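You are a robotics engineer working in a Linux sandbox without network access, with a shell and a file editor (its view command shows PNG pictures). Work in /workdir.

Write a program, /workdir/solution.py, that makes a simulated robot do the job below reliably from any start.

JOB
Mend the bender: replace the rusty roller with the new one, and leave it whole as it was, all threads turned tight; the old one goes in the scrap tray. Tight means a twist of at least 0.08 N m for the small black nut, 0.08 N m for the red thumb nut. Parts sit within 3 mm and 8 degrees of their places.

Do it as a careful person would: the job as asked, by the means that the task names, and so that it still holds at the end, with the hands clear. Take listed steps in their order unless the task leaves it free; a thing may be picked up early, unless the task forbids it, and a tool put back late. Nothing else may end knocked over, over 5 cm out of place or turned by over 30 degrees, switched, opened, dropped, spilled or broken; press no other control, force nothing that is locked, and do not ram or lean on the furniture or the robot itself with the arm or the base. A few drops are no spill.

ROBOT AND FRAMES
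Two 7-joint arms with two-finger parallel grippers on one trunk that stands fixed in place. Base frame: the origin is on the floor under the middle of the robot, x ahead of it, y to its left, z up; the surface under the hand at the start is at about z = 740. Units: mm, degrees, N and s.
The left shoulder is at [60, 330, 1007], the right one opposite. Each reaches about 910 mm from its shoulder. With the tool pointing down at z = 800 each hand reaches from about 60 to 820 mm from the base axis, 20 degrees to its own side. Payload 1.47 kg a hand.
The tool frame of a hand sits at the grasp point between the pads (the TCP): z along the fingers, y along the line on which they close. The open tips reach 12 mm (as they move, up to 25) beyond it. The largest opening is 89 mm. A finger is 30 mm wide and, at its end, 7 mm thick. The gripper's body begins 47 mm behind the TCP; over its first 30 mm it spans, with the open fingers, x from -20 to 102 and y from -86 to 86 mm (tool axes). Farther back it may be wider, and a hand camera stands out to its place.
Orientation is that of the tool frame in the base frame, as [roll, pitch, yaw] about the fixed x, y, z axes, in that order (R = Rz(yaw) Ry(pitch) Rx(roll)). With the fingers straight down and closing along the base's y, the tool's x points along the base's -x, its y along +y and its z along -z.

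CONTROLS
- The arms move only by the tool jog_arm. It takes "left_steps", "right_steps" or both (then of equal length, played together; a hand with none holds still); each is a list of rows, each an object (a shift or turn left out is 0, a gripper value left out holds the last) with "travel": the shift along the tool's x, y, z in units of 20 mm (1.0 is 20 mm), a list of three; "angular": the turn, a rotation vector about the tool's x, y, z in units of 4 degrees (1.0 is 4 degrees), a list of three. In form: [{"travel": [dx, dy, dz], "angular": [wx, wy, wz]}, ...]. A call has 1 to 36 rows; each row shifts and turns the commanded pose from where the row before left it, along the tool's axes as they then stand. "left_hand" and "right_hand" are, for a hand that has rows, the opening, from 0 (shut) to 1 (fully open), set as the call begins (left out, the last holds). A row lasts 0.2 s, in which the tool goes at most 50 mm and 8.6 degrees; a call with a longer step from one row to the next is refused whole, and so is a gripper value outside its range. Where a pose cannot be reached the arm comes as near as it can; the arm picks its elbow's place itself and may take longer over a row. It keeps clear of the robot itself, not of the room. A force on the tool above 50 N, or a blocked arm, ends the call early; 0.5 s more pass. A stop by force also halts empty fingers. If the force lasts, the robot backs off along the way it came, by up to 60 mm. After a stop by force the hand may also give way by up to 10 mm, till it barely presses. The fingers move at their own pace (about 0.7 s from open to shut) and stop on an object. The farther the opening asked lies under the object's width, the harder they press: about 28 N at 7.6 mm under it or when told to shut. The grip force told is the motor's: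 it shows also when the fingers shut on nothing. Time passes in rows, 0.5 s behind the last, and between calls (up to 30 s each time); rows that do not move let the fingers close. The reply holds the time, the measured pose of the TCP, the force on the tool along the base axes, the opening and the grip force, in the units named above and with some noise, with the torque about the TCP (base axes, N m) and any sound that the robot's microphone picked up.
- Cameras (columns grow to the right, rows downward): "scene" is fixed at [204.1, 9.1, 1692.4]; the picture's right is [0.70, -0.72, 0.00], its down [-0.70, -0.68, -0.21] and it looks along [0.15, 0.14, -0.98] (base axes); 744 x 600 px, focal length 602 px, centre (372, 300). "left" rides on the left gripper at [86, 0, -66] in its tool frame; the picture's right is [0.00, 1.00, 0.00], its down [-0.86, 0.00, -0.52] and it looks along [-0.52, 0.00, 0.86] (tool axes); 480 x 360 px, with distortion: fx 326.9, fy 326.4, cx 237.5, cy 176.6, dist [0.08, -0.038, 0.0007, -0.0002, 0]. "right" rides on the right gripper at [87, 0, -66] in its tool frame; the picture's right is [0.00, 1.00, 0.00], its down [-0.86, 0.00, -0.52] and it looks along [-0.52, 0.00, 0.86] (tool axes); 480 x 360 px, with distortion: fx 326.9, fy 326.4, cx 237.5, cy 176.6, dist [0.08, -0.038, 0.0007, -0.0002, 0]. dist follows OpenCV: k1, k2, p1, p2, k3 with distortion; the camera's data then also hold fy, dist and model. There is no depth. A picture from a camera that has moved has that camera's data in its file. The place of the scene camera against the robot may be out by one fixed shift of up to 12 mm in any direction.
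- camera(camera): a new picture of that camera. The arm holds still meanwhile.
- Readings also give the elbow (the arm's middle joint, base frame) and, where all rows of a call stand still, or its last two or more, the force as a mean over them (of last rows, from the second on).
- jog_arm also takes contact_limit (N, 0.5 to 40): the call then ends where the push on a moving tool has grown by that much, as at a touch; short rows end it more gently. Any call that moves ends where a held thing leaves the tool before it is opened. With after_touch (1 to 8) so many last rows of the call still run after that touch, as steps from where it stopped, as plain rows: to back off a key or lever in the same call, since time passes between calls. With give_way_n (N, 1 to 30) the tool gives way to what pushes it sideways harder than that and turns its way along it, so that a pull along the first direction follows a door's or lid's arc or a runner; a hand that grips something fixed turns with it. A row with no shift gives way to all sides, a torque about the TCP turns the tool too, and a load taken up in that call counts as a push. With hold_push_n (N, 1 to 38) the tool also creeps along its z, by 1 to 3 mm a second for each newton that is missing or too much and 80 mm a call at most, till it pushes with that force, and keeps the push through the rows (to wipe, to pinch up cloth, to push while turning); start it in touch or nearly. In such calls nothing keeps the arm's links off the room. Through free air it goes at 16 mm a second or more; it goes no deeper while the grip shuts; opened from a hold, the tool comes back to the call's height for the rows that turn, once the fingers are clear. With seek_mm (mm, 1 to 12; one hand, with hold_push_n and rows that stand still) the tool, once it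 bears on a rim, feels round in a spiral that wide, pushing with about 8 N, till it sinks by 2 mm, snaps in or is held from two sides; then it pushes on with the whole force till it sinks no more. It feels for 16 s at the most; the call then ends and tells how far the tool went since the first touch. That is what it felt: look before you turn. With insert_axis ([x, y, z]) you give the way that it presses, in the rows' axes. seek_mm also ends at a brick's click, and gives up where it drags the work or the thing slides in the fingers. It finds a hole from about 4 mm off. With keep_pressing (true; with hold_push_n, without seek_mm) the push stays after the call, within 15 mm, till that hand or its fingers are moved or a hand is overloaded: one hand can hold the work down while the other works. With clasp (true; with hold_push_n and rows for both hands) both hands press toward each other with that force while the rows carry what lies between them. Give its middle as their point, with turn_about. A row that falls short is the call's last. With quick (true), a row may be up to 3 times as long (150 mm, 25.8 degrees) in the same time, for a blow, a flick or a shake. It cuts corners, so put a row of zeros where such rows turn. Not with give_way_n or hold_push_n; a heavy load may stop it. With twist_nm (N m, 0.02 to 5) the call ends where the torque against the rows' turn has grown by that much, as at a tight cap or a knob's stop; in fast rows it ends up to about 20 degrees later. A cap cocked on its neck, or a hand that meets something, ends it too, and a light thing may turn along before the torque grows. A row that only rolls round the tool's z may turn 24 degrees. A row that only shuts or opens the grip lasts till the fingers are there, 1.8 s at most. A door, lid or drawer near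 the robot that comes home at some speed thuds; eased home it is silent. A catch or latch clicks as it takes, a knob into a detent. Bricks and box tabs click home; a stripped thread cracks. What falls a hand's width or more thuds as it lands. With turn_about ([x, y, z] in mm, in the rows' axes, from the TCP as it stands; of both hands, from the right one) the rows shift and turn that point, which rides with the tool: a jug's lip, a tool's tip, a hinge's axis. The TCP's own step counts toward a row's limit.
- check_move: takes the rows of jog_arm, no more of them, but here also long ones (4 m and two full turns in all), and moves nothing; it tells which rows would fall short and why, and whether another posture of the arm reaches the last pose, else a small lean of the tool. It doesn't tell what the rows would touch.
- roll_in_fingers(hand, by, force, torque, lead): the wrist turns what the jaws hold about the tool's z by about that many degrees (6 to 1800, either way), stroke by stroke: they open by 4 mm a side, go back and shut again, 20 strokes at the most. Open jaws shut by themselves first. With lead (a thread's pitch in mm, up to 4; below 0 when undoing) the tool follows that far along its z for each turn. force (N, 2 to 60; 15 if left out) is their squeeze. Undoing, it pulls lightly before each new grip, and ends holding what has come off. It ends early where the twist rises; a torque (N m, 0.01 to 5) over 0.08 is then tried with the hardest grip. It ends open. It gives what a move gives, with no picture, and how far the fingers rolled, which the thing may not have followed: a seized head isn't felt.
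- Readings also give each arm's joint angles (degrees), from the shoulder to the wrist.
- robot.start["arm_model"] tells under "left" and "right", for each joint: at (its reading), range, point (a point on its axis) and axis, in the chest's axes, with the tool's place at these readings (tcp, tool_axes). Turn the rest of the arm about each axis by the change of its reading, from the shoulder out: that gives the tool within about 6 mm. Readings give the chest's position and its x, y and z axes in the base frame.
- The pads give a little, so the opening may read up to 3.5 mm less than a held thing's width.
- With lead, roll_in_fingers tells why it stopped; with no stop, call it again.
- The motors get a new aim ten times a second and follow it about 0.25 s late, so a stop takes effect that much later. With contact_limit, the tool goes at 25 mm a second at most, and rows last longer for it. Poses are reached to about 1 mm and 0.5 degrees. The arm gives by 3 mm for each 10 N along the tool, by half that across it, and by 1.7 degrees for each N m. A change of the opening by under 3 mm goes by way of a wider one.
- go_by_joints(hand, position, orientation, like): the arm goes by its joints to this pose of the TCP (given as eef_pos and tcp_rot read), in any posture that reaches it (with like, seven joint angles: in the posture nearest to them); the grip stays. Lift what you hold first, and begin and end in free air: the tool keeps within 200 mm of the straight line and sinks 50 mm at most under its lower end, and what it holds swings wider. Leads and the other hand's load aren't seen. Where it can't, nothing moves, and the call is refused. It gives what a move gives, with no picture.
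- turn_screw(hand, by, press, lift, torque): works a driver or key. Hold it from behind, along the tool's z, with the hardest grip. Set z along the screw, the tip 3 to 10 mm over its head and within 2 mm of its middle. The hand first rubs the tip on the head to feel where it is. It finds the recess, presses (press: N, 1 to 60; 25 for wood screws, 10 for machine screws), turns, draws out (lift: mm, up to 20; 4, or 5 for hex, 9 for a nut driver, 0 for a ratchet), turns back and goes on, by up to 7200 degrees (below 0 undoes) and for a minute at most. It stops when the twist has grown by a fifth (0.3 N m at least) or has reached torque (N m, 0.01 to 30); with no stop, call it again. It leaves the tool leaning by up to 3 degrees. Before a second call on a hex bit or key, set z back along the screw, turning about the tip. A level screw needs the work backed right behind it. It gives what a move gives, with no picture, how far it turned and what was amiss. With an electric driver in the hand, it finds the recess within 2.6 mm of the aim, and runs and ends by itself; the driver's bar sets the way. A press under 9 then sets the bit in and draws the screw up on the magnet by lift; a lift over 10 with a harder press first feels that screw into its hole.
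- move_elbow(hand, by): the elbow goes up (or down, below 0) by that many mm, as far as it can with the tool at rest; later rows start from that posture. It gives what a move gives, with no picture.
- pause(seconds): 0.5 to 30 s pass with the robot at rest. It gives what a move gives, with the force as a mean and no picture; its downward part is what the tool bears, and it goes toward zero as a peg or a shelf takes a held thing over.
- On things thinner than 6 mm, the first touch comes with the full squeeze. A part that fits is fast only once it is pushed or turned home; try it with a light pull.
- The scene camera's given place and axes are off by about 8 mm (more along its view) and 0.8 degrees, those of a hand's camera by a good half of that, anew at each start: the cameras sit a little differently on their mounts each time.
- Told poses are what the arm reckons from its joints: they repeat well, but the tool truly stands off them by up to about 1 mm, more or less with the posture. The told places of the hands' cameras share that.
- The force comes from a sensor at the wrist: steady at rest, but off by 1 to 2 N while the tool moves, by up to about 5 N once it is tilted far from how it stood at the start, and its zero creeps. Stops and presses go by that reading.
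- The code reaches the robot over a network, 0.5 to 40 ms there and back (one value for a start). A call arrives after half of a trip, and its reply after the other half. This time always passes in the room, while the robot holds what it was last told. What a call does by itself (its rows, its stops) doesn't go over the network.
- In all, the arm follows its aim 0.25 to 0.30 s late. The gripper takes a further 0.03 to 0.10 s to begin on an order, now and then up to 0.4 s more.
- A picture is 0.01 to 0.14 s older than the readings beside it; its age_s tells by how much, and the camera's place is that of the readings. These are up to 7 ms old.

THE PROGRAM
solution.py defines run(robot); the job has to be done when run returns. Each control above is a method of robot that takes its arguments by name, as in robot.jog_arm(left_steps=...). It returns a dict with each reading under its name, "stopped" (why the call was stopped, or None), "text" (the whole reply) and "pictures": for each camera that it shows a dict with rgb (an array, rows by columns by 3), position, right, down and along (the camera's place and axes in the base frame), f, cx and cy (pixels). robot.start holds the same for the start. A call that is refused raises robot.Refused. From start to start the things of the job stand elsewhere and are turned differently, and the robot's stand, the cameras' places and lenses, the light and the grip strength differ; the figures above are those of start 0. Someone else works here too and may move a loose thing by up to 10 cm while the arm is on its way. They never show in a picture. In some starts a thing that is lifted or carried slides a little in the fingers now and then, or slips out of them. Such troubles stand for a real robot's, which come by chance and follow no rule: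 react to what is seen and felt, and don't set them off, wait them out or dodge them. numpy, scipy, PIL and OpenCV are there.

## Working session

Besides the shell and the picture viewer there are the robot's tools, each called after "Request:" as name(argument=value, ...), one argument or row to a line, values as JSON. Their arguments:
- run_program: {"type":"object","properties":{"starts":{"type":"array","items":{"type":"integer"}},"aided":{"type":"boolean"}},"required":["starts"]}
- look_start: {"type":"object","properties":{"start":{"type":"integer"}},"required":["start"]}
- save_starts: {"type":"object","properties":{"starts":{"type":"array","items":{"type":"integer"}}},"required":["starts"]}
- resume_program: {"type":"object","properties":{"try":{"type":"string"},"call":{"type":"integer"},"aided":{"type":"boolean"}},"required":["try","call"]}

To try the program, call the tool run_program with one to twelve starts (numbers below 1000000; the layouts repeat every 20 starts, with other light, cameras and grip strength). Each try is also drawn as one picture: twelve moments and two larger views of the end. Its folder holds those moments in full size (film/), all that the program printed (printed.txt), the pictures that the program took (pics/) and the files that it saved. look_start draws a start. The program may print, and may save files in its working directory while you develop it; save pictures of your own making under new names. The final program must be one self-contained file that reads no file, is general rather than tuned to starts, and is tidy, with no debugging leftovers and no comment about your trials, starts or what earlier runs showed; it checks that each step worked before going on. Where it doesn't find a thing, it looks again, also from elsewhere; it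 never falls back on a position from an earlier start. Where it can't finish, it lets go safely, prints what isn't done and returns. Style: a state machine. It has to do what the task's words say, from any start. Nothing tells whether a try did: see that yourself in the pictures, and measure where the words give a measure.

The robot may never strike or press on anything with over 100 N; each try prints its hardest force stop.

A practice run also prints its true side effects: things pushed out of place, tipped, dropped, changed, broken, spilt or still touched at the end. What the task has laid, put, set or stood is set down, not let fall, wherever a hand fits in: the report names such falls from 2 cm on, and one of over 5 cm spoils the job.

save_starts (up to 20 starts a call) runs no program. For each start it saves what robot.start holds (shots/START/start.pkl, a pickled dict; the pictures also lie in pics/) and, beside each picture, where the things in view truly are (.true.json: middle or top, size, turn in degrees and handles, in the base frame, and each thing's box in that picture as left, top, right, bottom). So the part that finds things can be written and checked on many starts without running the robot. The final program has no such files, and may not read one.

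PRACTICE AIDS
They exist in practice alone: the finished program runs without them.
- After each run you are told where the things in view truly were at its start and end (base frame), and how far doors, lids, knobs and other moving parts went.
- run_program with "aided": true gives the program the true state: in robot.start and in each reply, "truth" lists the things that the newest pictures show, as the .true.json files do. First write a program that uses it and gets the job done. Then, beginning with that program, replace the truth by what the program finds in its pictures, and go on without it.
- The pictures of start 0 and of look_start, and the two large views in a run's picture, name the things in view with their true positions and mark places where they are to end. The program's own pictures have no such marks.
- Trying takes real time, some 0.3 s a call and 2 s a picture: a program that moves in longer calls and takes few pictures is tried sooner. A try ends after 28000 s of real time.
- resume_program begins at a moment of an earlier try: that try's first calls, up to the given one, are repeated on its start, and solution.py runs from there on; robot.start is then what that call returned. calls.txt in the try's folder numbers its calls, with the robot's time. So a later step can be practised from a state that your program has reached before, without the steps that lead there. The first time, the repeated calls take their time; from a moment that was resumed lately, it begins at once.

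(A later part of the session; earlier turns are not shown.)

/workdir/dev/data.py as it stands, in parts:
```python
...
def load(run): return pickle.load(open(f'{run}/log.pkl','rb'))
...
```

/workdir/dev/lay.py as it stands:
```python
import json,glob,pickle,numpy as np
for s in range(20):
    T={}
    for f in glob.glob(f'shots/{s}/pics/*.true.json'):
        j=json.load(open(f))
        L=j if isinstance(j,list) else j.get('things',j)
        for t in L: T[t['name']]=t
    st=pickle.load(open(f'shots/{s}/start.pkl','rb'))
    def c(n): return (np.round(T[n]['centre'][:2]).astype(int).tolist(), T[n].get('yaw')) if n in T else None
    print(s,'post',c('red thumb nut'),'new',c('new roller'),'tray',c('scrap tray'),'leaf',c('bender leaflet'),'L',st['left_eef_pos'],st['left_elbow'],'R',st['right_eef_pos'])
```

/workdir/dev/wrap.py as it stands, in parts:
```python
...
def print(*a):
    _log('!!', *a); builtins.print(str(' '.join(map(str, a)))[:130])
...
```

```bash
cd /workdir; sed -n 305,395p src/g_job.py; ls runs/016_start0 runs/016_start0/*/ | head -80; cat dev/data.py dev/lib.py
```

```text
            return self.tighten_guides
        self.part = self.wanted()
        if self.part:
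            return self.take
        return self.inspect if self.nut_tight else self.screw_on

    def recover(self):
        """After a setback: find out what the fingers hold, and get clear of the work."""
        hand, bench = self.hand, self.bench
        if self.nut_level is None:
            return self.park_left_arm
        if self.held and hand.holds(self.held):
            rise = bench.level + POST_TOP + 8 - (hand.pose @ self.grasp)[2, 3]
            if rise > 0:
                self.good_grasp = False
                if hand.move(raised(hand.aim, rise), shift=4, contact_limit=10):
                    self.let_go('lost')
        elif self.held:
            self.let_go('lost')
        bench.stack = [part for part in bench.stack if part.place == 'post' and part is not self.held]
        if not self.held:
            hand.move(raised(hand.aim, max(0, bench.level + 120 - hand.aim[2, 3])), shift=4, contact_limit=10)
        return self.decide

    def search(self):
        thing, bench = self.part, self.bench
        self.travel(raised(self.hand.aim, max(0, bench.level + 150 - self.hand.aim[2, 3])), FULL_OPENING)
        if thing.pose is not None and thing.seat and gap(thing.pose[:3, 3], bench.post) < 40:
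            view = self.look_from(camera_aimed_at(bench.post + [0, 0, 60], 170, -60))
            pose, score = self.seen_on_post(view, thing, np.arange(thing.seat, THREAD_START + 2, 2))
            if score > SURE:
                thing.place, thing.pose = 'post', pose
                bench.stack.append(thing)
                return self.decide
        tried = []
        for views in self.searching_views(thing):
            found = [sighting for view in views for sighting in
                     sightings(view, thing, bench.level, view.camera[:3, 3], 330, bench.bodies())]
            for pose, score in sorted(found, key=lambda sighting: -sighting[1]):
                place = pose[:3, 3]
                if score < 0.2 or any(gap(place, other) < 12 for other in tried):
                    continue
                if bench.clearance(carry(pose, thing.middle[None])) < 3:
                    continue
                tried.append(place)
                thing.pose = pose
                if self.confirm(thing):
                    thing.place = 'loose'
                    return self.decide
        raise Setback(f'the {thing.name} is not to be seen')

    def searching_views(self, thing):
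        x, y = self.bench.post[:2]
        yield self.overview if thing.pose is None else [self.look_down_at(*thing.pose[:2, 3], 300)]
        for ahead, aside in [(0, 0), (0, -200), (0, 200), (170, -120), (170, 120), (-80, -100), (-80, 100)]:
            yield [self.look_down_at(x + ahead, y + aside, 420)]

    def confirm(self, thing):
        """Look closely at a thing, from a second side if need be."""
        point = carry(thing.pose, thing.middle)
        outward = self.hand.bearing(point) - 180
        distance = 260 if thing is self.bench.tray else 190
        sides = [[(outward, 20), (outward, 35), (-90, 20)], [(-60, 0), (-120, 0), (outward + 40, 35)]]
        for side in sides:
            pose = self.choose(camera_aimed_at(point, distance + more, yaw, lean)
                               for more in (0, 50) for yaw, lean in side)
            if self.sees(self.look_from(pose), thing):
                return True
        return False

    # ------------------------------------------------------------ states: handling the parts

    def take(self):
        part, bench, hand = self.part, self.bench, self.hand
        opening = part.width + PLAY
        for _ in range(4):
            grip = self.choose(self.grips_of(part), opening, 4, but=[part, *bench.stack])
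            self.travel(raised(grip, max(30, CRUISE - part.hold[1])), opening)
            before = part.pose
            if part.place == 'post':
                pose, score = self.seen_on_post(self.look_at_post(), part, [before[2, 3] - bench.level])
                height = part.seat if bench.is_home(part) else pose[2, 3] - bench.level
                part.pose = bench.on_post(part, yaw_of(pose) if score > SURE else yaw_of(before), height)
            elif not self.sees(self.look(), part):
                part.place = 'lost'
                return self.decide
            grip = min(self.grips_of(part), key=lambda option: np.abs(option - grip)[:3, :3].max())
            if gap(grip[:3, 3], hand.aim[:3, 3]) < 3 and np.abs(grip - hand.aim)[:3, :3].max() < 0.1:
                break
        hand.go(raised(grip, hand.aim[2, 3] - grip[2, 3] - 5))
        self.close_on(part, grip)
runs/016_start0:
calls.txt
film
film.png
log.pkl
out.txt
pics
printed.txt
solution.py

runs/016_start0/film/:
00_0s.png
01_20s.png
02_48s.png
03_135s.png
04_266s.png
05_315s.png
06_390s.png
07_458s.png
08_537s.png
09_629s.png
10_774s.png
11_860s.png

runs/016_start0/pics/:
000_left.json
000_left.png
000_right.json
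000_right.png
000_scene.json
000_scene.png
006_right.json
006_right.png
010_right.json
010_right.png
014_right.json
014_right.png
017_right.json
017_right.png
020_right.json
020_right.png
024_right.json
024_right.png
028_right.json
028_right.png
031_right.json
031_right.png
034_right.json
034_right.png
046_right.json
046_right.png
052_right.json
052_right.png
056_right.json
056_right.png
060_right.json
060_right.png
071_right.json
071_right.png
076_right.json
076_right.png
080_right.json
080_right.png
084_right.json
084_right.png
089_right.json
089_right.png
094_right.json
094_right.png
099_right.json
099_right.png
103_right.json
103_right.png
109_right.json
109_right.png
113_right.json
113_right.png
119_right.json
119_right.png
124_right.json
import pickle,glob,numpy as np
from PIL import Image, ImageDraw
def load(run): return pickle.load(open(f'{run}/log.pkl','rb'))
def pics(pattern,tag,nth=0):
    out=[]
    for run in sorted(glob.glob(pattern)):
        L=[e for e in load(run) if e[0]==tag]
        if len(L)>nth:
            t,c,r,last=L[nth]; out.append((run,r['pictures'][c],r.get('truth',[]),last))
    return out
def grid(ims,cols,scale=1.,out='v/sheet.png',names=None):
    ims=[Image.fromarray(np.ascontiguousarray(i).astype(np.uint8)).convert('RGB') for i in ims]
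    w,h=int(ims[0].size[0]*scale),int(ims[0].size[1]*scale)
    W=Image.new('RGB',(w*cols,h*((len(ims)+cols-1)//cols)))
    for i,im in enumerate(ims):
        im=im.resize((w,h),Image.LANCZOS)
        if names: ImageDraw.Draw(im).text((3,3),str(names[i]),fill=(0,255,255))
        W.paste(im,((i%cols)*w,(i//cols)*h))
    W.save(out)
import glob,sys
sys.path.insert(0,'/workdir/dev')
from data import *
def src(*names):
    fs=sorted(glob.glob('/workdir/src/*.py'))
    return ''.join(open(f).read() for f in fs if not names or f.split('/')[-1][0] in names)
def draw(view,pix,box=None,scale=3,col=(0,255,255),size=None):
    import cv2
    im=view.rgb.astype(np.uint8)
    x0,y0,x1,y1=box if box is not None else (0,0,480,360)
    im=cv2.copyMakeBorder(im,200,200,200,200,0)[y0+200:y1+200,x0+200:x1+200]
    im=cv2.resize(im,None,fx=scale,fy=scale,interpolation=cv2.INTER_CUBIC)
    for u,v in pix:
        cv2.circle(im,(int(round(((u-x0+.5)*scale-.5)*8)),int(round(((v-y0+.5)*scale-.5)*8))),6,col,-1,cv2.LINE_AA,3)
    return im
```

View /workdir/start0/pics/000_scene.png

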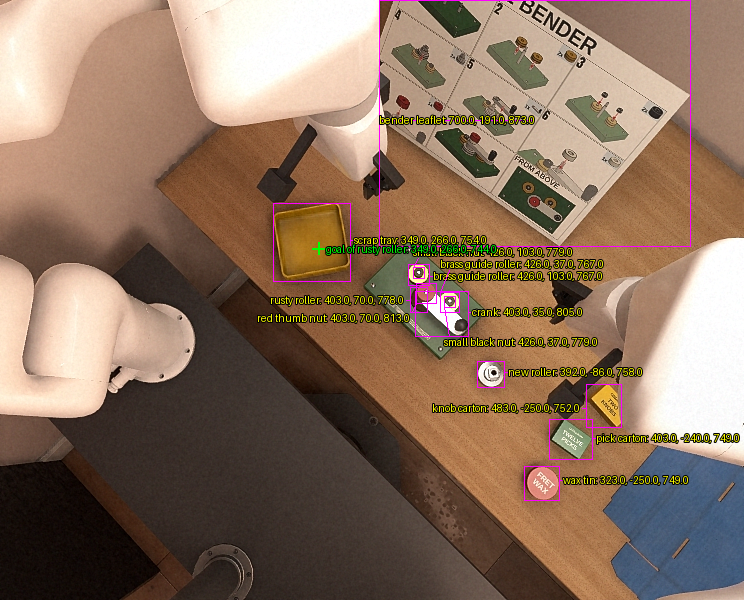

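View /workdir/runs/016_start0/film.png

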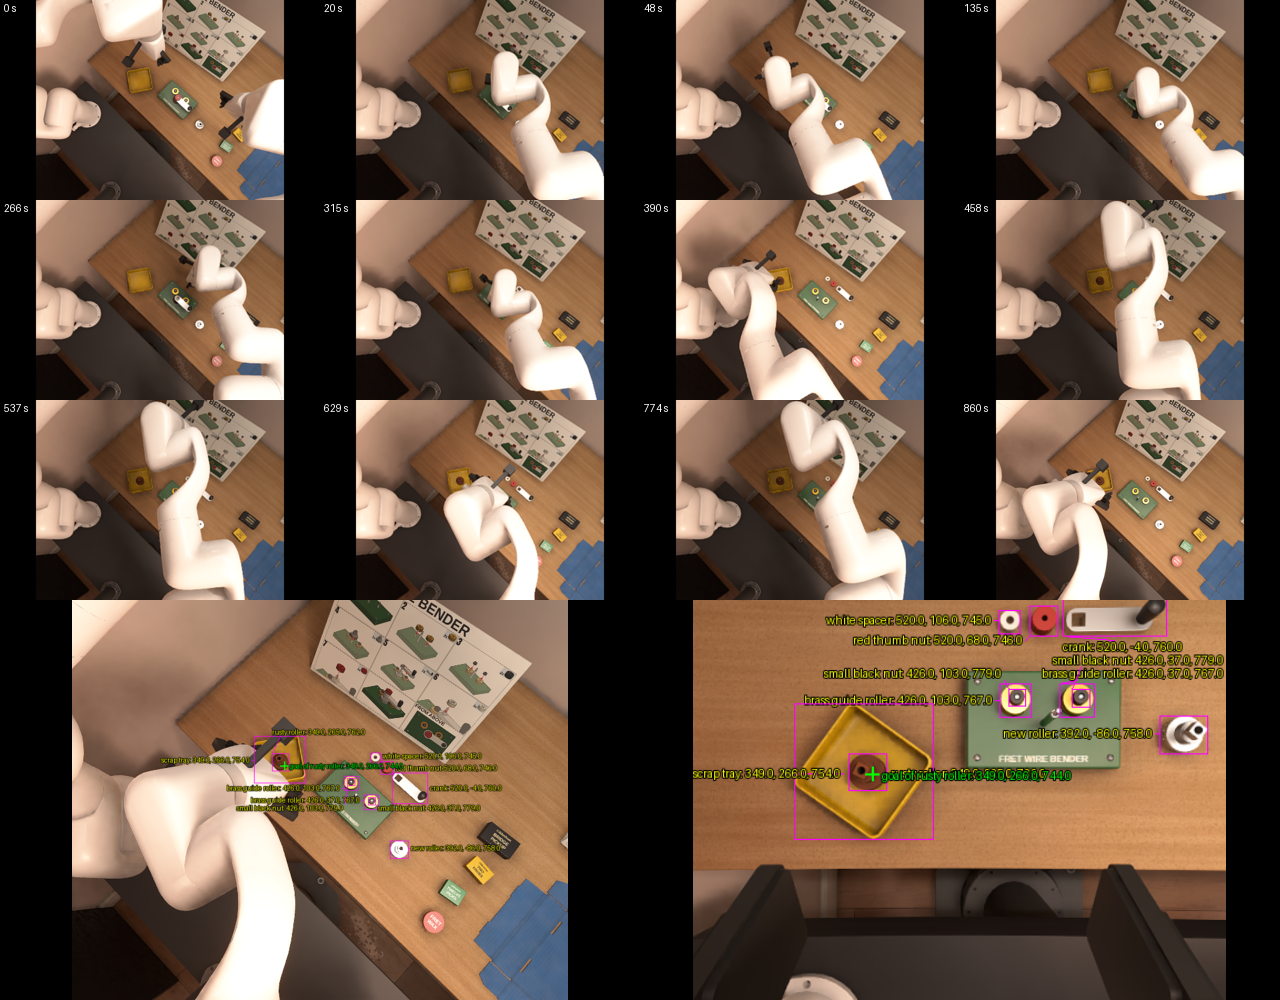

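```bash
cd /workdir; sed -n 1,175p runs/016_start0/out.txt | cut -c1-210 | sed -n 55,175p
```

```text
      look_at_post [402.74  69.35 739.7 ] yaw -0.2 tilt 0.0
   #48 jog_ 1 t61 [403.8  69.1 855.4 -90.3  -0.   -0.2] F [0.0, 0.1, 0.2] Mz 0.0 op 40.7 J7 -41.6   
   #49 jog_ 6 t62 [402.8  69.2 833.9 -90.3  -0.   -0.2] F [0.0, -0.1, 0.0] Mz 0.0 op 40.7 J7 -41.6 {'contact_limit': 5}  
   #50 jog_ 1 t64 [402.7  69.1 834.  -90.3  -0.   -0.2] F [-0.7, 0.0, 0.3] Mz -0.01 op 26.6 J7 -41.6 {'right_hand': 0.0}  
   #51 pic 12
      seen_in_hand red thumb nut [ 0.95 -0.04 26.9 ] (was [ 0.34  0.   26.9 ]) q 0.70
   #52 roll 0 t135 [402.7  69.4 837.1  30.   -0.6  -0.3] F [-0.3, 0.0, 0.2] Mz -0.01 op 41.1 J7 -147.5 {'by': -1080, 'lead': -1.0}  ['fingers rolled: -841.0']
      TRUTH white spacer [403.0, 70.0, 802.0] 90.0 tilt 4 [796.0, 807.0]
      TRUTH red thumb nut [403.0, 70.0, 815.0] 30.0 tilt 0 [809.0, 822.0]
   #53 roll 0 t207 [ 402.9   69.4  841.4 -299.9   -1.1   -0.2] F [-0.1, -0.1, -0.2] Mz 0.0 op 41.1 J7 -171.9 {'by': -1080, 'lead': -1.0}  ['fingers rolled: -930.0']
      TRUTH red thumb nut [403.0, 70.0, 818.0] -120.0 tilt 0 [812.0, 825.0]
   #54 roll 0 t251 [ 403.6   69.3  848.2 -299.7   -0.5    0.2] F [-0.2, -0.2, 0.0] Mz 0.0 op 27.4 J7 -171.4 {'by': -1080, 'lead': -1.0} it has come off its thread and is still held ['fingers rolled: -540.0']
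      TRUTH red thumb nut [403.0, 69.0, 824.0] 60.0 tilt 2 [817.0, 831.0]
STATE lift red thumb nut cpu 9
   #55 jog_ 1 t252 [ 403.5   69.   852.1 -299.7   -0.6    0.2] F [-0.3, 0.0, -0.4] Mz 0.01 op 27.4 J7 -171.7 {'contact_limit': 15}  
      TRUTH red thumb nut [403.0, 69.0, 828.0] 60.0 tilt 2 [821.0, 836.0]
STATE put_aside red thumb nut cpu 9
   #57 jog_ 21 t257 [520.1  67.7 844.7 -89.9  -0.   -0.1] F [-0.2, -0.3, -0.3] Mz 0.0 op 27.4 J7 -40.9   
      TRUTH red thumb nut [520.0, 68.0, 821.0] -90.0 tilt 2 [814.0, 828.0]
   #58 jog_ 4 t259 [520.   68.  796.6 -90.3  -0.   -0.1] F [0.1, 0.5, -0.1] Mz 0.0 op 27.4 J7 -39.4   
      TRUTH red thumb nut [520.0, 68.0, 773.0] -91.0 tilt 2 [766.0, 780.0]
   #59 pic 13
   #60 jog_ 22 t263 [520.2  67.7 770.7 -90.3  -0.   -0.1] F [-0.1, 0.1, -0.2] Mz 0.0 op 27.4 J7 -38.9 {'contact_limit': 2.5} stopped in row 19 (right hand): the force on the tool changed by as much as 
      TRUTH red thumb nut [521.0, 68.0, 747.0] -91.0 tilt 2 [740.0, 754.0]
   #61 jog_ 1 t264 [520.2  67.7 770.6 -90.3  -0.   -0.1] F [-0.2, -0.2, -0.3] Mz 0.0 op 41.1 J7 -38.9 {'right_hand': 0.47}  
   #62 jog_ 5 t266 [519.7  67.9 811.2 -90.3  -0.   -0.1] F [-0.3, -0.1, -0.3] Mz 0.0 op 41.1 J7 -39.7   
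   #63 pic 14
      settle red thumb nut [519.98  67.15 739.7 ] yaw -90.3 tilt 0.0 q 0.80
   #64 move 0 t266 [519.8  67.8 811.  -90.3  -0.   -0.1] F [-0.3, -0.1, -0.2] Mz 0.0 op 41.1 J7 -39.7 {'by': 200}  ['right hand out of reach, approached as far as the arm can: row 1']
STATE take white spacer cpu 9
   #66 jog_ 6 t268 [402.9  69.  866.5 -90.3  -0.   -0.1] F [-0.2, 0.0, 0.0] Mz 0.0 op 35.1 J7 -33.3 {'right_hand': 0.4}  
   #67 pic 15
      look_at_post [402.99  69.46 739.7 ] yaw -0.3 tilt 0.0
      seen_on_post white spacer [402.78  69.36 796.84] yaw -90.3 tilt 0.0 q 0.64
   #68 jog_ 1 t269 [402.9  69.1 862.2 -90.3  -0.   -0.1] F [-0.2, 0.0, -0.2] Mz 0.0 op 35.1 J7 -33.1   
   #69 jog_ 10 t272 [402.4  68.7 823.4 -90.3   0.1  -0.1] F [-0.2, 0.3, -0.2] Mz 0.0 op 35.1 J7 -31.5 {'contact_limit': 5}  
   #70 jog_ 1 t273 [402.5  68.8 823.5 -90.3   0.1  -0.1] F [-0.1, 0.1, 0.0] Mz 0.0 op 21.1 J7 -31.5 {'right_hand': 0.0}  
   #71 pic 16
      seen_in_hand white spacer [-0.87  0.26 27.1 ] (was [ 0.71  0.   27.1 ]) q 0.46
STATE lift white spacer cpu 9
   #72 jog_ 6 t275 [402.6  68.7 853.1 -90.3   0.1  -0.1] F [-0.2, 0.0, -0.3] Mz -0.01 op 21.1 J7 -32.8 {'contact_limit': 15}  
      TRUTH white spacer [403.0, 70.0, 831.0] 90.0 tilt 4 [826.0, 837.0]
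STATE put_aside white spacer cpu 9
   #74 jog_ 5 t277 [520.1 105.3 829.4 -90.3   0.1  -0.1] F [-0.4, 0.3, 0.0] Mz -0.01 op 21.1 J7 -37.5   
      TRUTH white spacer [520.0, 106.0, 808.0] 90.0 tilt 4 [802.0, 813.0]
   #75 jog_ 4 t278 [519.1 105.2 796.7 -90.3   0.1  -0.1] F [-0.3, -0.2, -0.1] Mz 0.0 op 21.1 J7 -36.9   
      TRUTH white spacer [519.0, 106.0, 775.0] 90.0 tilt 4 [769.0, 781.0]
   #76 pic 17
   #77 jog_ 22 t283 [520.1 104.7 767.2 -90.3   0.1  -0.1] F [-0.2, 0.0, 0.3] Mz 0.01 op 21.1 J7 -36.4 {'contact_limit': 2.5} stopped in row 21 (right hand): the force on the tool changed by as much as 
      TRUTH white spacer [520.0, 106.0, 746.0] 90.0 tilt 4 [740.0, 751.0]
   #78 jog_ 1 t284 [520.  104.6 767.1 -90.3   0.1  -0.1] F [-0.3, 0.0, -0.4] Mz 0.0 op 35.5 J7 -36.4 {'right_hand': 0.4}  
      TRUTH white spacer [520.0, 106.0, 745.0] 90.0 tilt 0 [740.0, 750.0]
   #79 jog_ 5 t285 [519.4 104.9 807.6 -90.3   0.1  -0.1] F [-0.4, 0.0, -0.1] Mz -0.01 op 35.5 J7 -37.1   
   #80 pic 18
      settle white spacer [519.92 105.6  739.7 ] yaw -90.3 tilt 0.0 q 0.84
   #81 move 0 t287 [519.8 104.7 807.5 -90.3   0.1  -0.1] F [-0.1, -0.1, -0.2] Mz 0.01 op 35.5 J7 -44.2 {'by': 200}  ['right hand out of reach, approached as far as the arm can: row 1']
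STATE take crank cpu 9
   #83 jog_ 1 t288 [520.1 105.3 833.2 -90.3  -0.   -0.1] F [0.0, 0.0, -0.3] Mz 0.0 op 35.5 J7 -44.2   
   #84 jog_ 6 t289 [402.6  49.1 855.  -90.3  -0.   -0.1] F [-0.3, -0.1, -0.3] Mz 0.0 op 39.6 J7 -39.9 {'right_hand': 0.45}  
   #85 pic 19
      look_at_post [402.92  69.09 739.7 ] yaw -0.3 tilt 0.0
      seen_on_post crank [402.43  68.76 783.32] yaw -90.0 tilt 0.0 q 0.51
   #86 jog_ 1 t291 [402.9  49.3 850.4 -89.8   0.1  -0.1] F [-0.2, 0.0, 0.2] Mz 0.0 op 39.6 J7 -40.3   
   #87 jog_ 10 t294 [403.   49.2 811.9 -89.8   0.1  -0.1] F [-0.1, 0.1, 0.0] Mz 0.0 op 39.6 J7 -39.6 {'contact_limit': 5}  
   #88 jog_ 1 t295 [402.8  49.2 812.6 -89.8   0.1  -0.1] F [-0.1, -0.1, 0.0] Mz 0.0 op 25.9 J7 -39.6 {'right_hand': 0.0}  
   #89 pic 20
      seen_in_hand crank [19.18  0.14 26.57] (was [19.94  0.   26.56]) q 0.43
STATE lift crank cpu 10
   #90 jog_ 8 t297 [403.1  48.9 852.1 -89.8   0.1  -0.1] F [-0.2, -0.1, -1.3] Mz -0.01 op 25.9 J7 -40.3 {'contact_limit': 15}  
      TRUTH crank [403.0, 35.0, 844.0] -90.0 tilt 5 [820.0, 868.0]
STATE put_aside crank cpu 10
   #92 jog_ 6 t299 [520.4   9.7 829.  -89.8   0.1  -0.1] F [-0.2, 0.4, -0.5] Mz 0.0 op 25.9 J7 -52.9   
      TRUTH crank [521.0, -5.0, 821.0] -90.0 tilt 5 [797.0, 845.0]
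   #93 jog_ 4 t300 [520.    8.8 796.7 -89.8   0.1  -0.1] F [-0.3, 0.0, -0.7] Mz 0.0 op 25.9 J7 -52.6   
      TRUTH crank [520.0, -5.0, 789.0] -90.0 tilt 5 [765.0, 813.0]
   #94 pic 21
   #95 jog_ 22 t304 [520.2   9.  772.  -89.8   0.1  -0.2] F [0.0, 0.0, 0.1] Mz 0.01 op 25.9 J7 -52.4 {'contact_limit': 2.5} stopped in row 17 (right hand): the force on the tool changed by as much as 
      TRUTH crank [520.0, -5.0, 764.0] -90.0 tilt 4 [740.0, 788.0]
   #96 jog_ 1 t305 [520.2   8.9 771.9 -89.8   0.1  -0.2] F [-0.2, 0.0, 0.1] Mz 0.01 op 39.6 J7 -52.4 {'right_hand': 0.45}  
      TRUTH crank [520.0, -4.0, 760.0] -90.0 tilt 0 [740.0, 781.0]
   #97 jog_ 5 t307 [519.9   9.  811.9 -89.8   0.1  -0.2] F [-0.2, 0.0, -0.3] Mz 0.0 op 39.6 J7 -52.5   
   #98 pic 22
      settle crank [519.41  28.89 739.7 ] yaw -89.8 tilt 0.0 q 0.65
   #99 move 0 t308 [520.    9.  811.9 -89.8   0.1  -0.2] F [-0.3, 0.0, -0.4] Mz 0.0 op 39.6 J7 -52.5 {'by': 200}  ['right hand out of reach, approached as far as the arm can: row 1']
STATE take rusty roller cpu 11
   #101 jog_ 1 t309 [520.    9.2 849.1 -89.8   0.1  -0.2] F [-0.3, -0.1, 0.1] Mz 0.01 op 39.6 J7 -52.5   
   #102 jog_ 4 t311 [403.4  69.  849.8 -90.4  -0.1  -0.2] F [-0.3, 0.2, -0.2] Mz 0.01 op 39.6 J7 -37.9   
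   #103 jog_ 3 t312 [403.2  69.4 842.6 -90.3  -0.   -0.2] F [-0.4, -0.2, -0.1] Mz 0.0 op 28.5 J7 -37.9 {'right_hand': 0.32}  
   #104 pic 23
      look_at_post [402.67  69.37 739.7 ] yaw -0.4 tilt 0.0
      seen_on_post rusty roller [402.9   69.64 760.12] yaw -90.1 tilt 0.0 q 0.66
   #105 jog_ 1 t313 [403.4  69.4 837.5 -90.3  -0.1  -0.2] F [-0.3, -0.1, -0.1] Mz 0.0 op 28.5 J7 -37.8   
   #106 jog_ 7 t315 [403.1  69.7 812.3 -90.3  -0.1  -0.1] F [-0.3, -0.1, 0.0] Mz 0.0 op 28.5 J7 -37.3 {'contact_limit': 5}  
   #107 jog_ 1 t316 [402.9  69.5 811.8 -90.3  -0.   -0.2] F [-0.4, -0.1, 0.0] Mz 0.01 op 14.1 J7 -37.3 {'right_hand': 0.0}  
   #108 pic 24
      seen_in_hand rusty roller [ 0.01  0.4  52.1 ] (was [ 0.05  0.   52.1 ]) q 0.58
STATE lift rusty roller cpu 12
   #109 jog_ 14 t320 [403.6  69.7 878.3 -90.3  -0.   -0.2] F [-0.2, -0.1, -1.9] Mz -0.01 op 14.1 J7 -38.2 {'contact_limit': 15}  
      TRUTH rusty roller [404.0, 70.0, 845.0] -90.0 tilt 0 [827.0, 863.0]
STATE scrap rusty roller cpu 12
   #111 jog_ 11 t322 [ 349.   265.2  855.7 -116.2   -0.1    0.2] F [-0.3, 0.0, -1.8] Mz 0.01 op 14.1 J7 2.4   
      TRUTH rusty roller [349.0, 266.0, 822.0] -116.0 tilt 0 [804.0, 840.0]
   #112 pic 25
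      settle scrap tray [348.78 264.26 739.7 ] yaw 54.3 tilt 0.0 q 0.66
   #113 jog_ 10 t325 [ 349.4  265.5  817.9 -116.1    0.1   -0.2] F [-0.2, 0.0, -1.6] Mz 0.0 op 14.1 J7 2.4 {'contact_limit': 4}  
      TRUTH rusty roller [349.0, 266.0, 784.0] -116.0 tilt 0 [766.0, 802.0]
   #114 jog_ 17 t329 [ 349.1  264.8  795.8 -116.1    0.1   -0.2] F [-0.4, 0.1, -1.7] Mz 0.01 op 14.1 J7 2.6 {'contact_limit': 2.5} stopped in row 16 (right hand): the force on the tool changed by as much as 
      TRUTH rusty roller [349.0, 265.0, 762.0] -116.0 tilt 0 [744.0, 780.0]
   #115 jog_ 1 t330 [ 349.1  264.8  795.9 -116.1    0.1   -0.2] F [-0.4, 0.1, 0.0] Mz 0.0 op 27.8 J7 2.6 {'right_hand': 0.32}  
   #116 jog_ 5 t332 [ 348.9  265.   835.5 -116.2    0.1   -0. ] F [-0.3, 0.2, -0.3] Mz 0.0 op 27.8 J7 2.5   
   #117 pic 26
      settle rusty roller [348.98 264.49 743.7 ] yaw -116.4 tilt 0.0 q 0.00
   #118 move 0 t333 [ 348.9  265.   835.3 -116.2    0.1   -0. ] F [-0.3, -0.1, -0.2] Mz 0.0 op 27.8 J7 2.5 {'by': 200}  ['right hand out of reach, approached as far as the arm can: row 1']
STATE search rusty roller cpu 12
   #119 jog_ 4 t334 [ 349.   265.2  890.1 -116.2    0.1   -0. ] F [-0.3, 0.0, -0.3] Mz -0.01 op 88.8 J7 2.4 {'right_hand': 1.0}  
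   #121 jog_ 12 t337 [ 310.2  264.4  939.8 -179.9    0.2   31.1] F [-0.4, 0.4, -1.2] Mz -0.04 op 88.8 J7 88.4   
   #122 pic 27
      sightings rusty roller [220. 323. 740.] q 0.09; [219. 270. 740.] q 0.07; [219. 289. 740.] q 0.06; [219. 240. 740.] q 0.06
   #124 jog_ 8 t340 [ 363.8   69.7 1058.4 -179.8   -0.    31. ] F [-0.5, 0.2, -1.1] Mz -0.03 op 88.8 J7 79.2   
   #125 pic 28
      sightings rusty roller [219. 220. 740.] q 0.09; [218. 201. 740.] q 0.09; [218. 143. 740.] q 0.05; [219. 131. 740.] q 0.05
```

```bash
cd /workdir; python3 - <<'E'
import pickle
L=pickle.load(open('runs/016_start0/log.pkl','rb'))
e=L[13]; print(e[3].keys()); print(e[3]['text'])
for t in L[12][2]['truth']: print(t)
E
grep -n "roll" runs/016_start0/calls.txt | head; tail -5 runs/016_start0/printed.txt; grep -l "fingers rolled" -r runs/*/printed.txt | head -3
```

```text
dict_keys(['stopped', 'text', 'time_s', 'left_eef_pos', 'left_tcp_rot', 'left_force', 'left_mean force', 'left_moment', 'left_opening', 'left_finger_force', 'left_joint angles', 'left_elbow', 'right_eef_pos', 'right_tcp_rot', 'right_force', 'right_mean force', 'right_moment', 'right_opening', 'right_finger_force', 'right_joint angles', 'right_elbow', "right joints allow a turn about the tool's z of", 'chest position', 'chest axes'])
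time_s: 258.7
left_eef_pos: [652.7, 204.2, 1499.4]
left_tcp_rot: [-119.4, 58.0, -127.5]
left_force: [0.1, 0.1, -0.7]
left_mean force: [0.21, 0.21, -0.44]
left_moment: [-0.03, -0.09, -0.05]
left_opening: 88.8
left_finger_force: 0.0
left_joint angles: [46.9, 0.0, -34.9, 70.0, -0.2, 35.1, -151.3]
left_elbow: [110.9, 319.1, 1299.8]
right_eef_pos: [520.0, 68.0, 796.6]
right_tcp_rot: [180.0, 0.1, 89.7]
right_force: [0.1, 0.5, -0.1]
right_mean force: [-0.02, 0.14, -0.34]
right_moment: [-0.06, 0.0, 0.0]
right_opening: 27.4
right_finger_force: 28.1
right_joint angles: [25.5, 39.5, 19.0, 92.1, -15.5, 51.0, -39.4]
right_elbow: [255.9, -218.0, 1200.9]
right joints allow a turn about the tool's z of: [250.0, -150.0]
chest position: [0.1, -0.0, 1006.9]
chest axes: [[1.0, 0.0, 0.0], [0.0, 1.0, 0.0], [0.0, 0.0, 1.0]]
{'name': 'new roller', 'centre': [392.0, -86.0, 758.0], 'size': [39.0, 39.0, 36.0], 'yaw': -131.0, 'tilt': 0, 'foot_top_z': [740.0, 776.0]}
{'name': 'brass guide roller', 'centre': [426.0, 103.0, 767.0], 'size': [31.0, 31.0, 14.0], 'yaw': -90.0, 'tilt': 0, 'foot_top_z': [760.0, 774.0]}
{'name': 'brass guide roller', 'centre': [426.0, 37.0, 767.0], 'size': [31.0, 31.0, 14.0], 'yaw': -90.0, 'tilt': 0, 'foot_top_z': [760.0, 774.0]}
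{'name': 'crank', 'centre': [403.0, 35.0, 806.0], 'size': [96.0, 26.0, 41.0], 'yaw': -90.0, 'tilt': 2, 'foot_top_z': [783.0, 828.0]}
{'name': 'white spacer', 'centre': [403.0, 70.0, 802.0], 'size': [21.0, 21.0, 10.0], 'yaw': -90.0, 'tilt': 1, 'foot_top_z': [797.0, 807.0]}
{'name': 'small black nut', 'centre': [426.0, 103.0, 779.0], 'size': [15.0, 15.0, 9.0], 'yaw': -90.0, 'tilt': 0, 'foot_top_z': [775.0, 784.0]}
{'name': 'small black nut', 'centre': [426.0, 37.0, 779.0], 'size': [15.0, 15.0, 9.0], 'yaw': -90.0, 'tilt': 0, 'foot_top_z': [775.0, 784.0]}
{'name': 'red thumb nut', 'centre': [403.0, 70.0, 813.0], 'size': [27.0, 27.0, 13.0], 'yaw': -90.0, 'tilt': 0, 'foot_top_z': [807.0, 820.0]}
{'name': 'rusty roller', 'centre': [403.0, 70.0, 778.0], 'size': [39.0, 39.0, 36.0], 'yaw': -90.0, 'tilt': 0, 'foot_top_z': [760.0, 796.0]}
{'name': 'scrap', 'top': [349.0, 266.0, 744.0], 'size': [104.0, 104.0], 'yaw': -125.0}
{'name': 'scrap tray', 'centre': [349.0, 266.0, 754.0], 'size': [110.0, 110.0, 28.0], 'yaw': -125.0, 'tilt': 0, 'foot_top_z': [740.0, 768.0]}
{'name': 'bender leaflet', 'centre': [700.0, 191.0, 873.0], 'size': [420.0, 193.0, 265.0], 'yaw': -84.0, 'tilt': 0, 'foot_top_z': [740.0, 1005.0]}
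{'name': 'pick carton', 'centre': [403.0, -240.0, 749.0], 'size': [50.0, 38.0, 18.0], 'yaw': -82.0, 'tilt': 0, 'foot_top_z': [740.0, 758.0]}
{'name': 'knob carton', 'centre': [483.0, -250.0, 752.0], 'size': [56.0, 36.0, 24.0], 'yaw': -96.0, 'tilt': 0, 'foot_top_z': [740.0, 764.0]}
{'name': 'wax tin', 'centre': [323.0, -250.0, 749.0], 'size': [47.0, 47.0, 19.0], 'yaw': -90.0, 'tilt': 0, 'foot_top_z': [740.0, 759.0]}
52:52 135.0 s roll_in_fingers
53:53 207.4 s roll_in_fingers
54:54 251.2 s roll_in_fingers
search: the rusty roller is not to be seen
search: the rusty roller is not to be seen
search: the rusty roller is not to be seen
search: the rusty roller is not to be seen
Not done
runs/004_start0/printed.txt
runs/005_start0/printed.txt
runs/012_start0/printed.txt
```

```bash
cd /workdir; cat dev/dims.py | head -40; python3 dev/lay.py
```

```text
from lib import *
exec(src('a','b','c','d'))
np.set_printoptions(precision=2,suppress=True,linewidth=200)
def mkview(e,mount=np.eye(4),wood=(.31,-.38)):
    t,c,r,l=e
    hand=pose_of(l['right_eef_pos'],Rotation.from_euler('xyz',l['right_tcp_rot'],degrees=True).as_matrix())
    v=View(r['pictures'][c],hand,l['right_opening'],mount,wood); v.tag=t; v.truth={q['name']:q for q in r.get('truth',[])}
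    return v
def post(run):
    for t,c,r,l in load(run):
        for q in r.get('truth',[]):
            if q['name']=='red thumb nut': return q['centre'][:2]
def bender():
    B=[Block(52.6,83.6,3,0,19,3.5,0)]
    for y in(-33,33): B+=[disc(15.5,20,34,23,y),disc(7.5,35,44,23,y),disc(3,44,44,23,y,True)]
    for x in(-38,45.5):
        for y in(-73,73): B+=[disc(3.5,20.5,20.5,x,y,True)]
    return B+[disc(19.5,20,34),disc(11.5,34,46),disc(10.5,56.5,66.5),disc(13.5,67,80),disc(3,80,80,hole=True)]
CRANK=[Block(13,48,13,44,54,0,-35),disc(8,54,86,0,-70)]

def calib(V,B,p,O):
    L,pix,n=outline_in(V[0],B,p,O); d,_=best_shift(V[0],pix,n,20)
    for v in V: v.mount=pose_of([-d[0]*230/327,-d[1]*230/327,0])
    p,q=fit(V,B,p,[5,5,0,0,0,3],O,(8,6,4,3,2,1.5),True)
    return V[0].mount,p,q
def rv(m): return Rotation.from_matrix(m[:3,:3]).as_rotvec(degrees=True)
def showmask(v,im,scale):
    c=cv2.resize(v.clear,None,fx=scale,fy=scale,interpolation=cv2.INTER_NEAREST); im[cv2.morphologyEx(c,cv2.MORPH_GRADIENT,np.ones((2,2)))>0]=(255,0,255); return im
def allpts(v,B,p):
    eye=carry(np.linalg.inv(p),v.camera[:3,3]); e=[b.edges(eye) for b in B]
    return np.vstack([a for a,b in e])
def fitdims(make,x,obs,sig=0.7,reach=2):
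    """obs: list of (view,pose,others)"""
    x=np.array(x,float); B=make(x); Bs=[make(x+1e-3*(np.arange(len(x))==i)) for i in range(len(x))]
    H=np.eye(len(x))/sig**2; g=np.zeros(len(x))
    for v,p,O in obs:
        L,pix,n=outline_in(v,B,p,O)
        if not len(L): continue
        A=allpts(v,B,p); idx=[np.abs(A-l).sum(1).argmin() for l in L]
        off,st=edges_near(v,pix,n,reach); w=np.minimum(st/20,1)**2/(1+(3*off/reach)**2)
0 post ([403, 70], -90.0) new ([392, -86], -131.0) tray ([349, 266], -125.0) leaf ([700, 191], -84.0) L [403.1, 227.1, 1043.4] [19.9, 416.9, 1288.9] R [446.1, -122.8, 1028.1]
1 post ([353, 20], -90.0) new ([438, 119], 168.0) tray ([307, 247], -60.0) leaf ([592, 130], -91.0) L [503.0, 335.7, 1016.8] [171.1, 96.9, 1154.9] R [382.9, -83.6, 1103.2]
2 post ([403, 70], -90.0) new ([536, -17], 98.0) tray ([329, 254], -68.0) leaf ([703, 129], -94.0) L [405.4, 223.8, 1034.9] [23.0, 415.1, 1290.1] R [383.6, -77.8, 1068.7]
3 post ([353, 120], -90.0) new ([255, -102], 53.0) tray ([353, 367], -73.0) leaf ([656, 227], -92.0) L [409.0, 411.8, 1112.9] [31.9, 226.8, 1285.0] R [461.2, -40.3, 1113.6]
4 post ([403, 120], -90.0) new ([409, -29], 178.0) tray ([458, 304], -108.0) leaf ([709, 162], -76.0) L [497.5, 360.7, 1054.5] [194.1, 109.9, 1156.1] R [388.0, -55.7, 1095.3]
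5 post ([353, 20], -90.0) new ([322, -108], 178.0) tray ([403, 243], -111.0) leaf ([638, 4], -104.0) L [388.3, 251.7, 1067.6] [-22.0, 365.0, 1291.1] R [427.4, -177.2, 1027.0]
6 post ([353, 120], -90.0) new ([335, -51], -62.0) tray ([376, 305], -109.0) leaf ([660, 194], -92.0) L [360.6, 289.2, 1086.8] [-18.0, 468.2, 1259.0] R [390.5, -30.9, 1057.8]
7 post ([353, 20], -90.0) new ([310, 130], -6.0) tray ([304, 251], -124.0) leaf ([581, 146], -92.0) L [444.7, 328.2, 1051.6] [30.0, 225.2, 1284.1] R [448.7, -111.9, 1052.4]
8 post ([353, 20], -90.0) new ([251, 5], 173.0) tray ([380, 206], -101.0) leaf ([654, 20], -87.0) L [385.7, 255.3, 1066.4] [-27.0, 362.0, 1290.1] R [445.3, -126.9, 1054.3]
9 post ([353, 20], -90.0) new ([333, -187], 58.0) tray ([307, 208], -121.0) leaf ([621, 116], -91.0) L [420.8, 190.4, 1062.7] [33.0, 369.0, 1300.9] R [364.9, -142.7, 1102.5]
10 post ([453, 20], -90.0) new ([553, 51], -75.0) tray ([456, 249], -109.0) leaf ([719, 161], -98.0) L [387.4, 253.0, 1056.0] [-25.1, 362.1, 1289.9] R [378.5, -100.1, 1106.6]
11 post ([353, 20], -90.0) new ([483, 112], 29.0) tray ([360, 246], -82.0) leaf ([668, 95], -101.0) L [475.1, 304.5, 1015.8] [54.0, 358.9, 1303.0] R [386.6, -64.6, 1052.0]
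12 post ([353, 20], -90.0) new ([293, -115], -124.0) tray ([386, 224], -114.0) leaf ([658, 130], -92.0) L [426.1, 180.0, 1073.4] [36.1, 352.9, 1303.0] R [443.1, -134.3, 1029.8]
13 post ([403, 70], -90.0) new ([298, 164], 148.0) tray ([436, 294], -118.0) leaf ([727, 140], -81.0) L [446.6, 440.1, 1076.5] [51.7, 278.2, 1300.1] R [456.0, -79.6, 1009.9]
14 post ([353, 20], -90.0) new ([462, 109], 123.0) tray ([372, 269], -61.0) leaf ([651, 166], -100.0) L [453.0, 280.5, 1036.5] [32.2, 351.1, 1303.1] R [388.1, -51.9, 1108.6]
15 post ([553, 20], -90.0) new ([717, -107], -160.0) tray ([614, 260], -87.0) leaf None L [396.1, 239.4, 1103.1] [-8.9, 362.1, 1295.0] R [368.9, -131.2, 1088.8]
16 post ([353, 70], -90.0) new ([288, -41], 117.0) tray ([364, 298], -99.0) leaf ([676, 216], -100.0) L [408.3, 310.0, 1036.2] [-6.9, 411.0, 1286.0] R [389.9, -35.9, 1050.8]
17 post ([553, 20], -90.0) new ([585, -165], 118.0) tray ([494, 241], -120.0) leaf None L [346.2, 183.5, 1109.1] [-30.8, 368.9, 1288.0] R [416.0, -202.2, 1074.9]
18 post ([353, 20], -90.0) new ([501, -9], -2.0) tray ([397, 221], -87.0) leaf ([640, 91], -89.0) L [405.8, 222.8, 1046.1] [2.9, 364.9, 1297.1] R [448.5, -111.7, 1028.0]
19 post ([353, 20], -90.0) new ([434, -142], -20.0) tray ([307, 205], -108.0) leaf ([638, 96], -100.0) L [429.6, 171.4, 1034.9] [46.1, 357.9, 1302.9] R [419.4, -194.9, 1016.5]
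```

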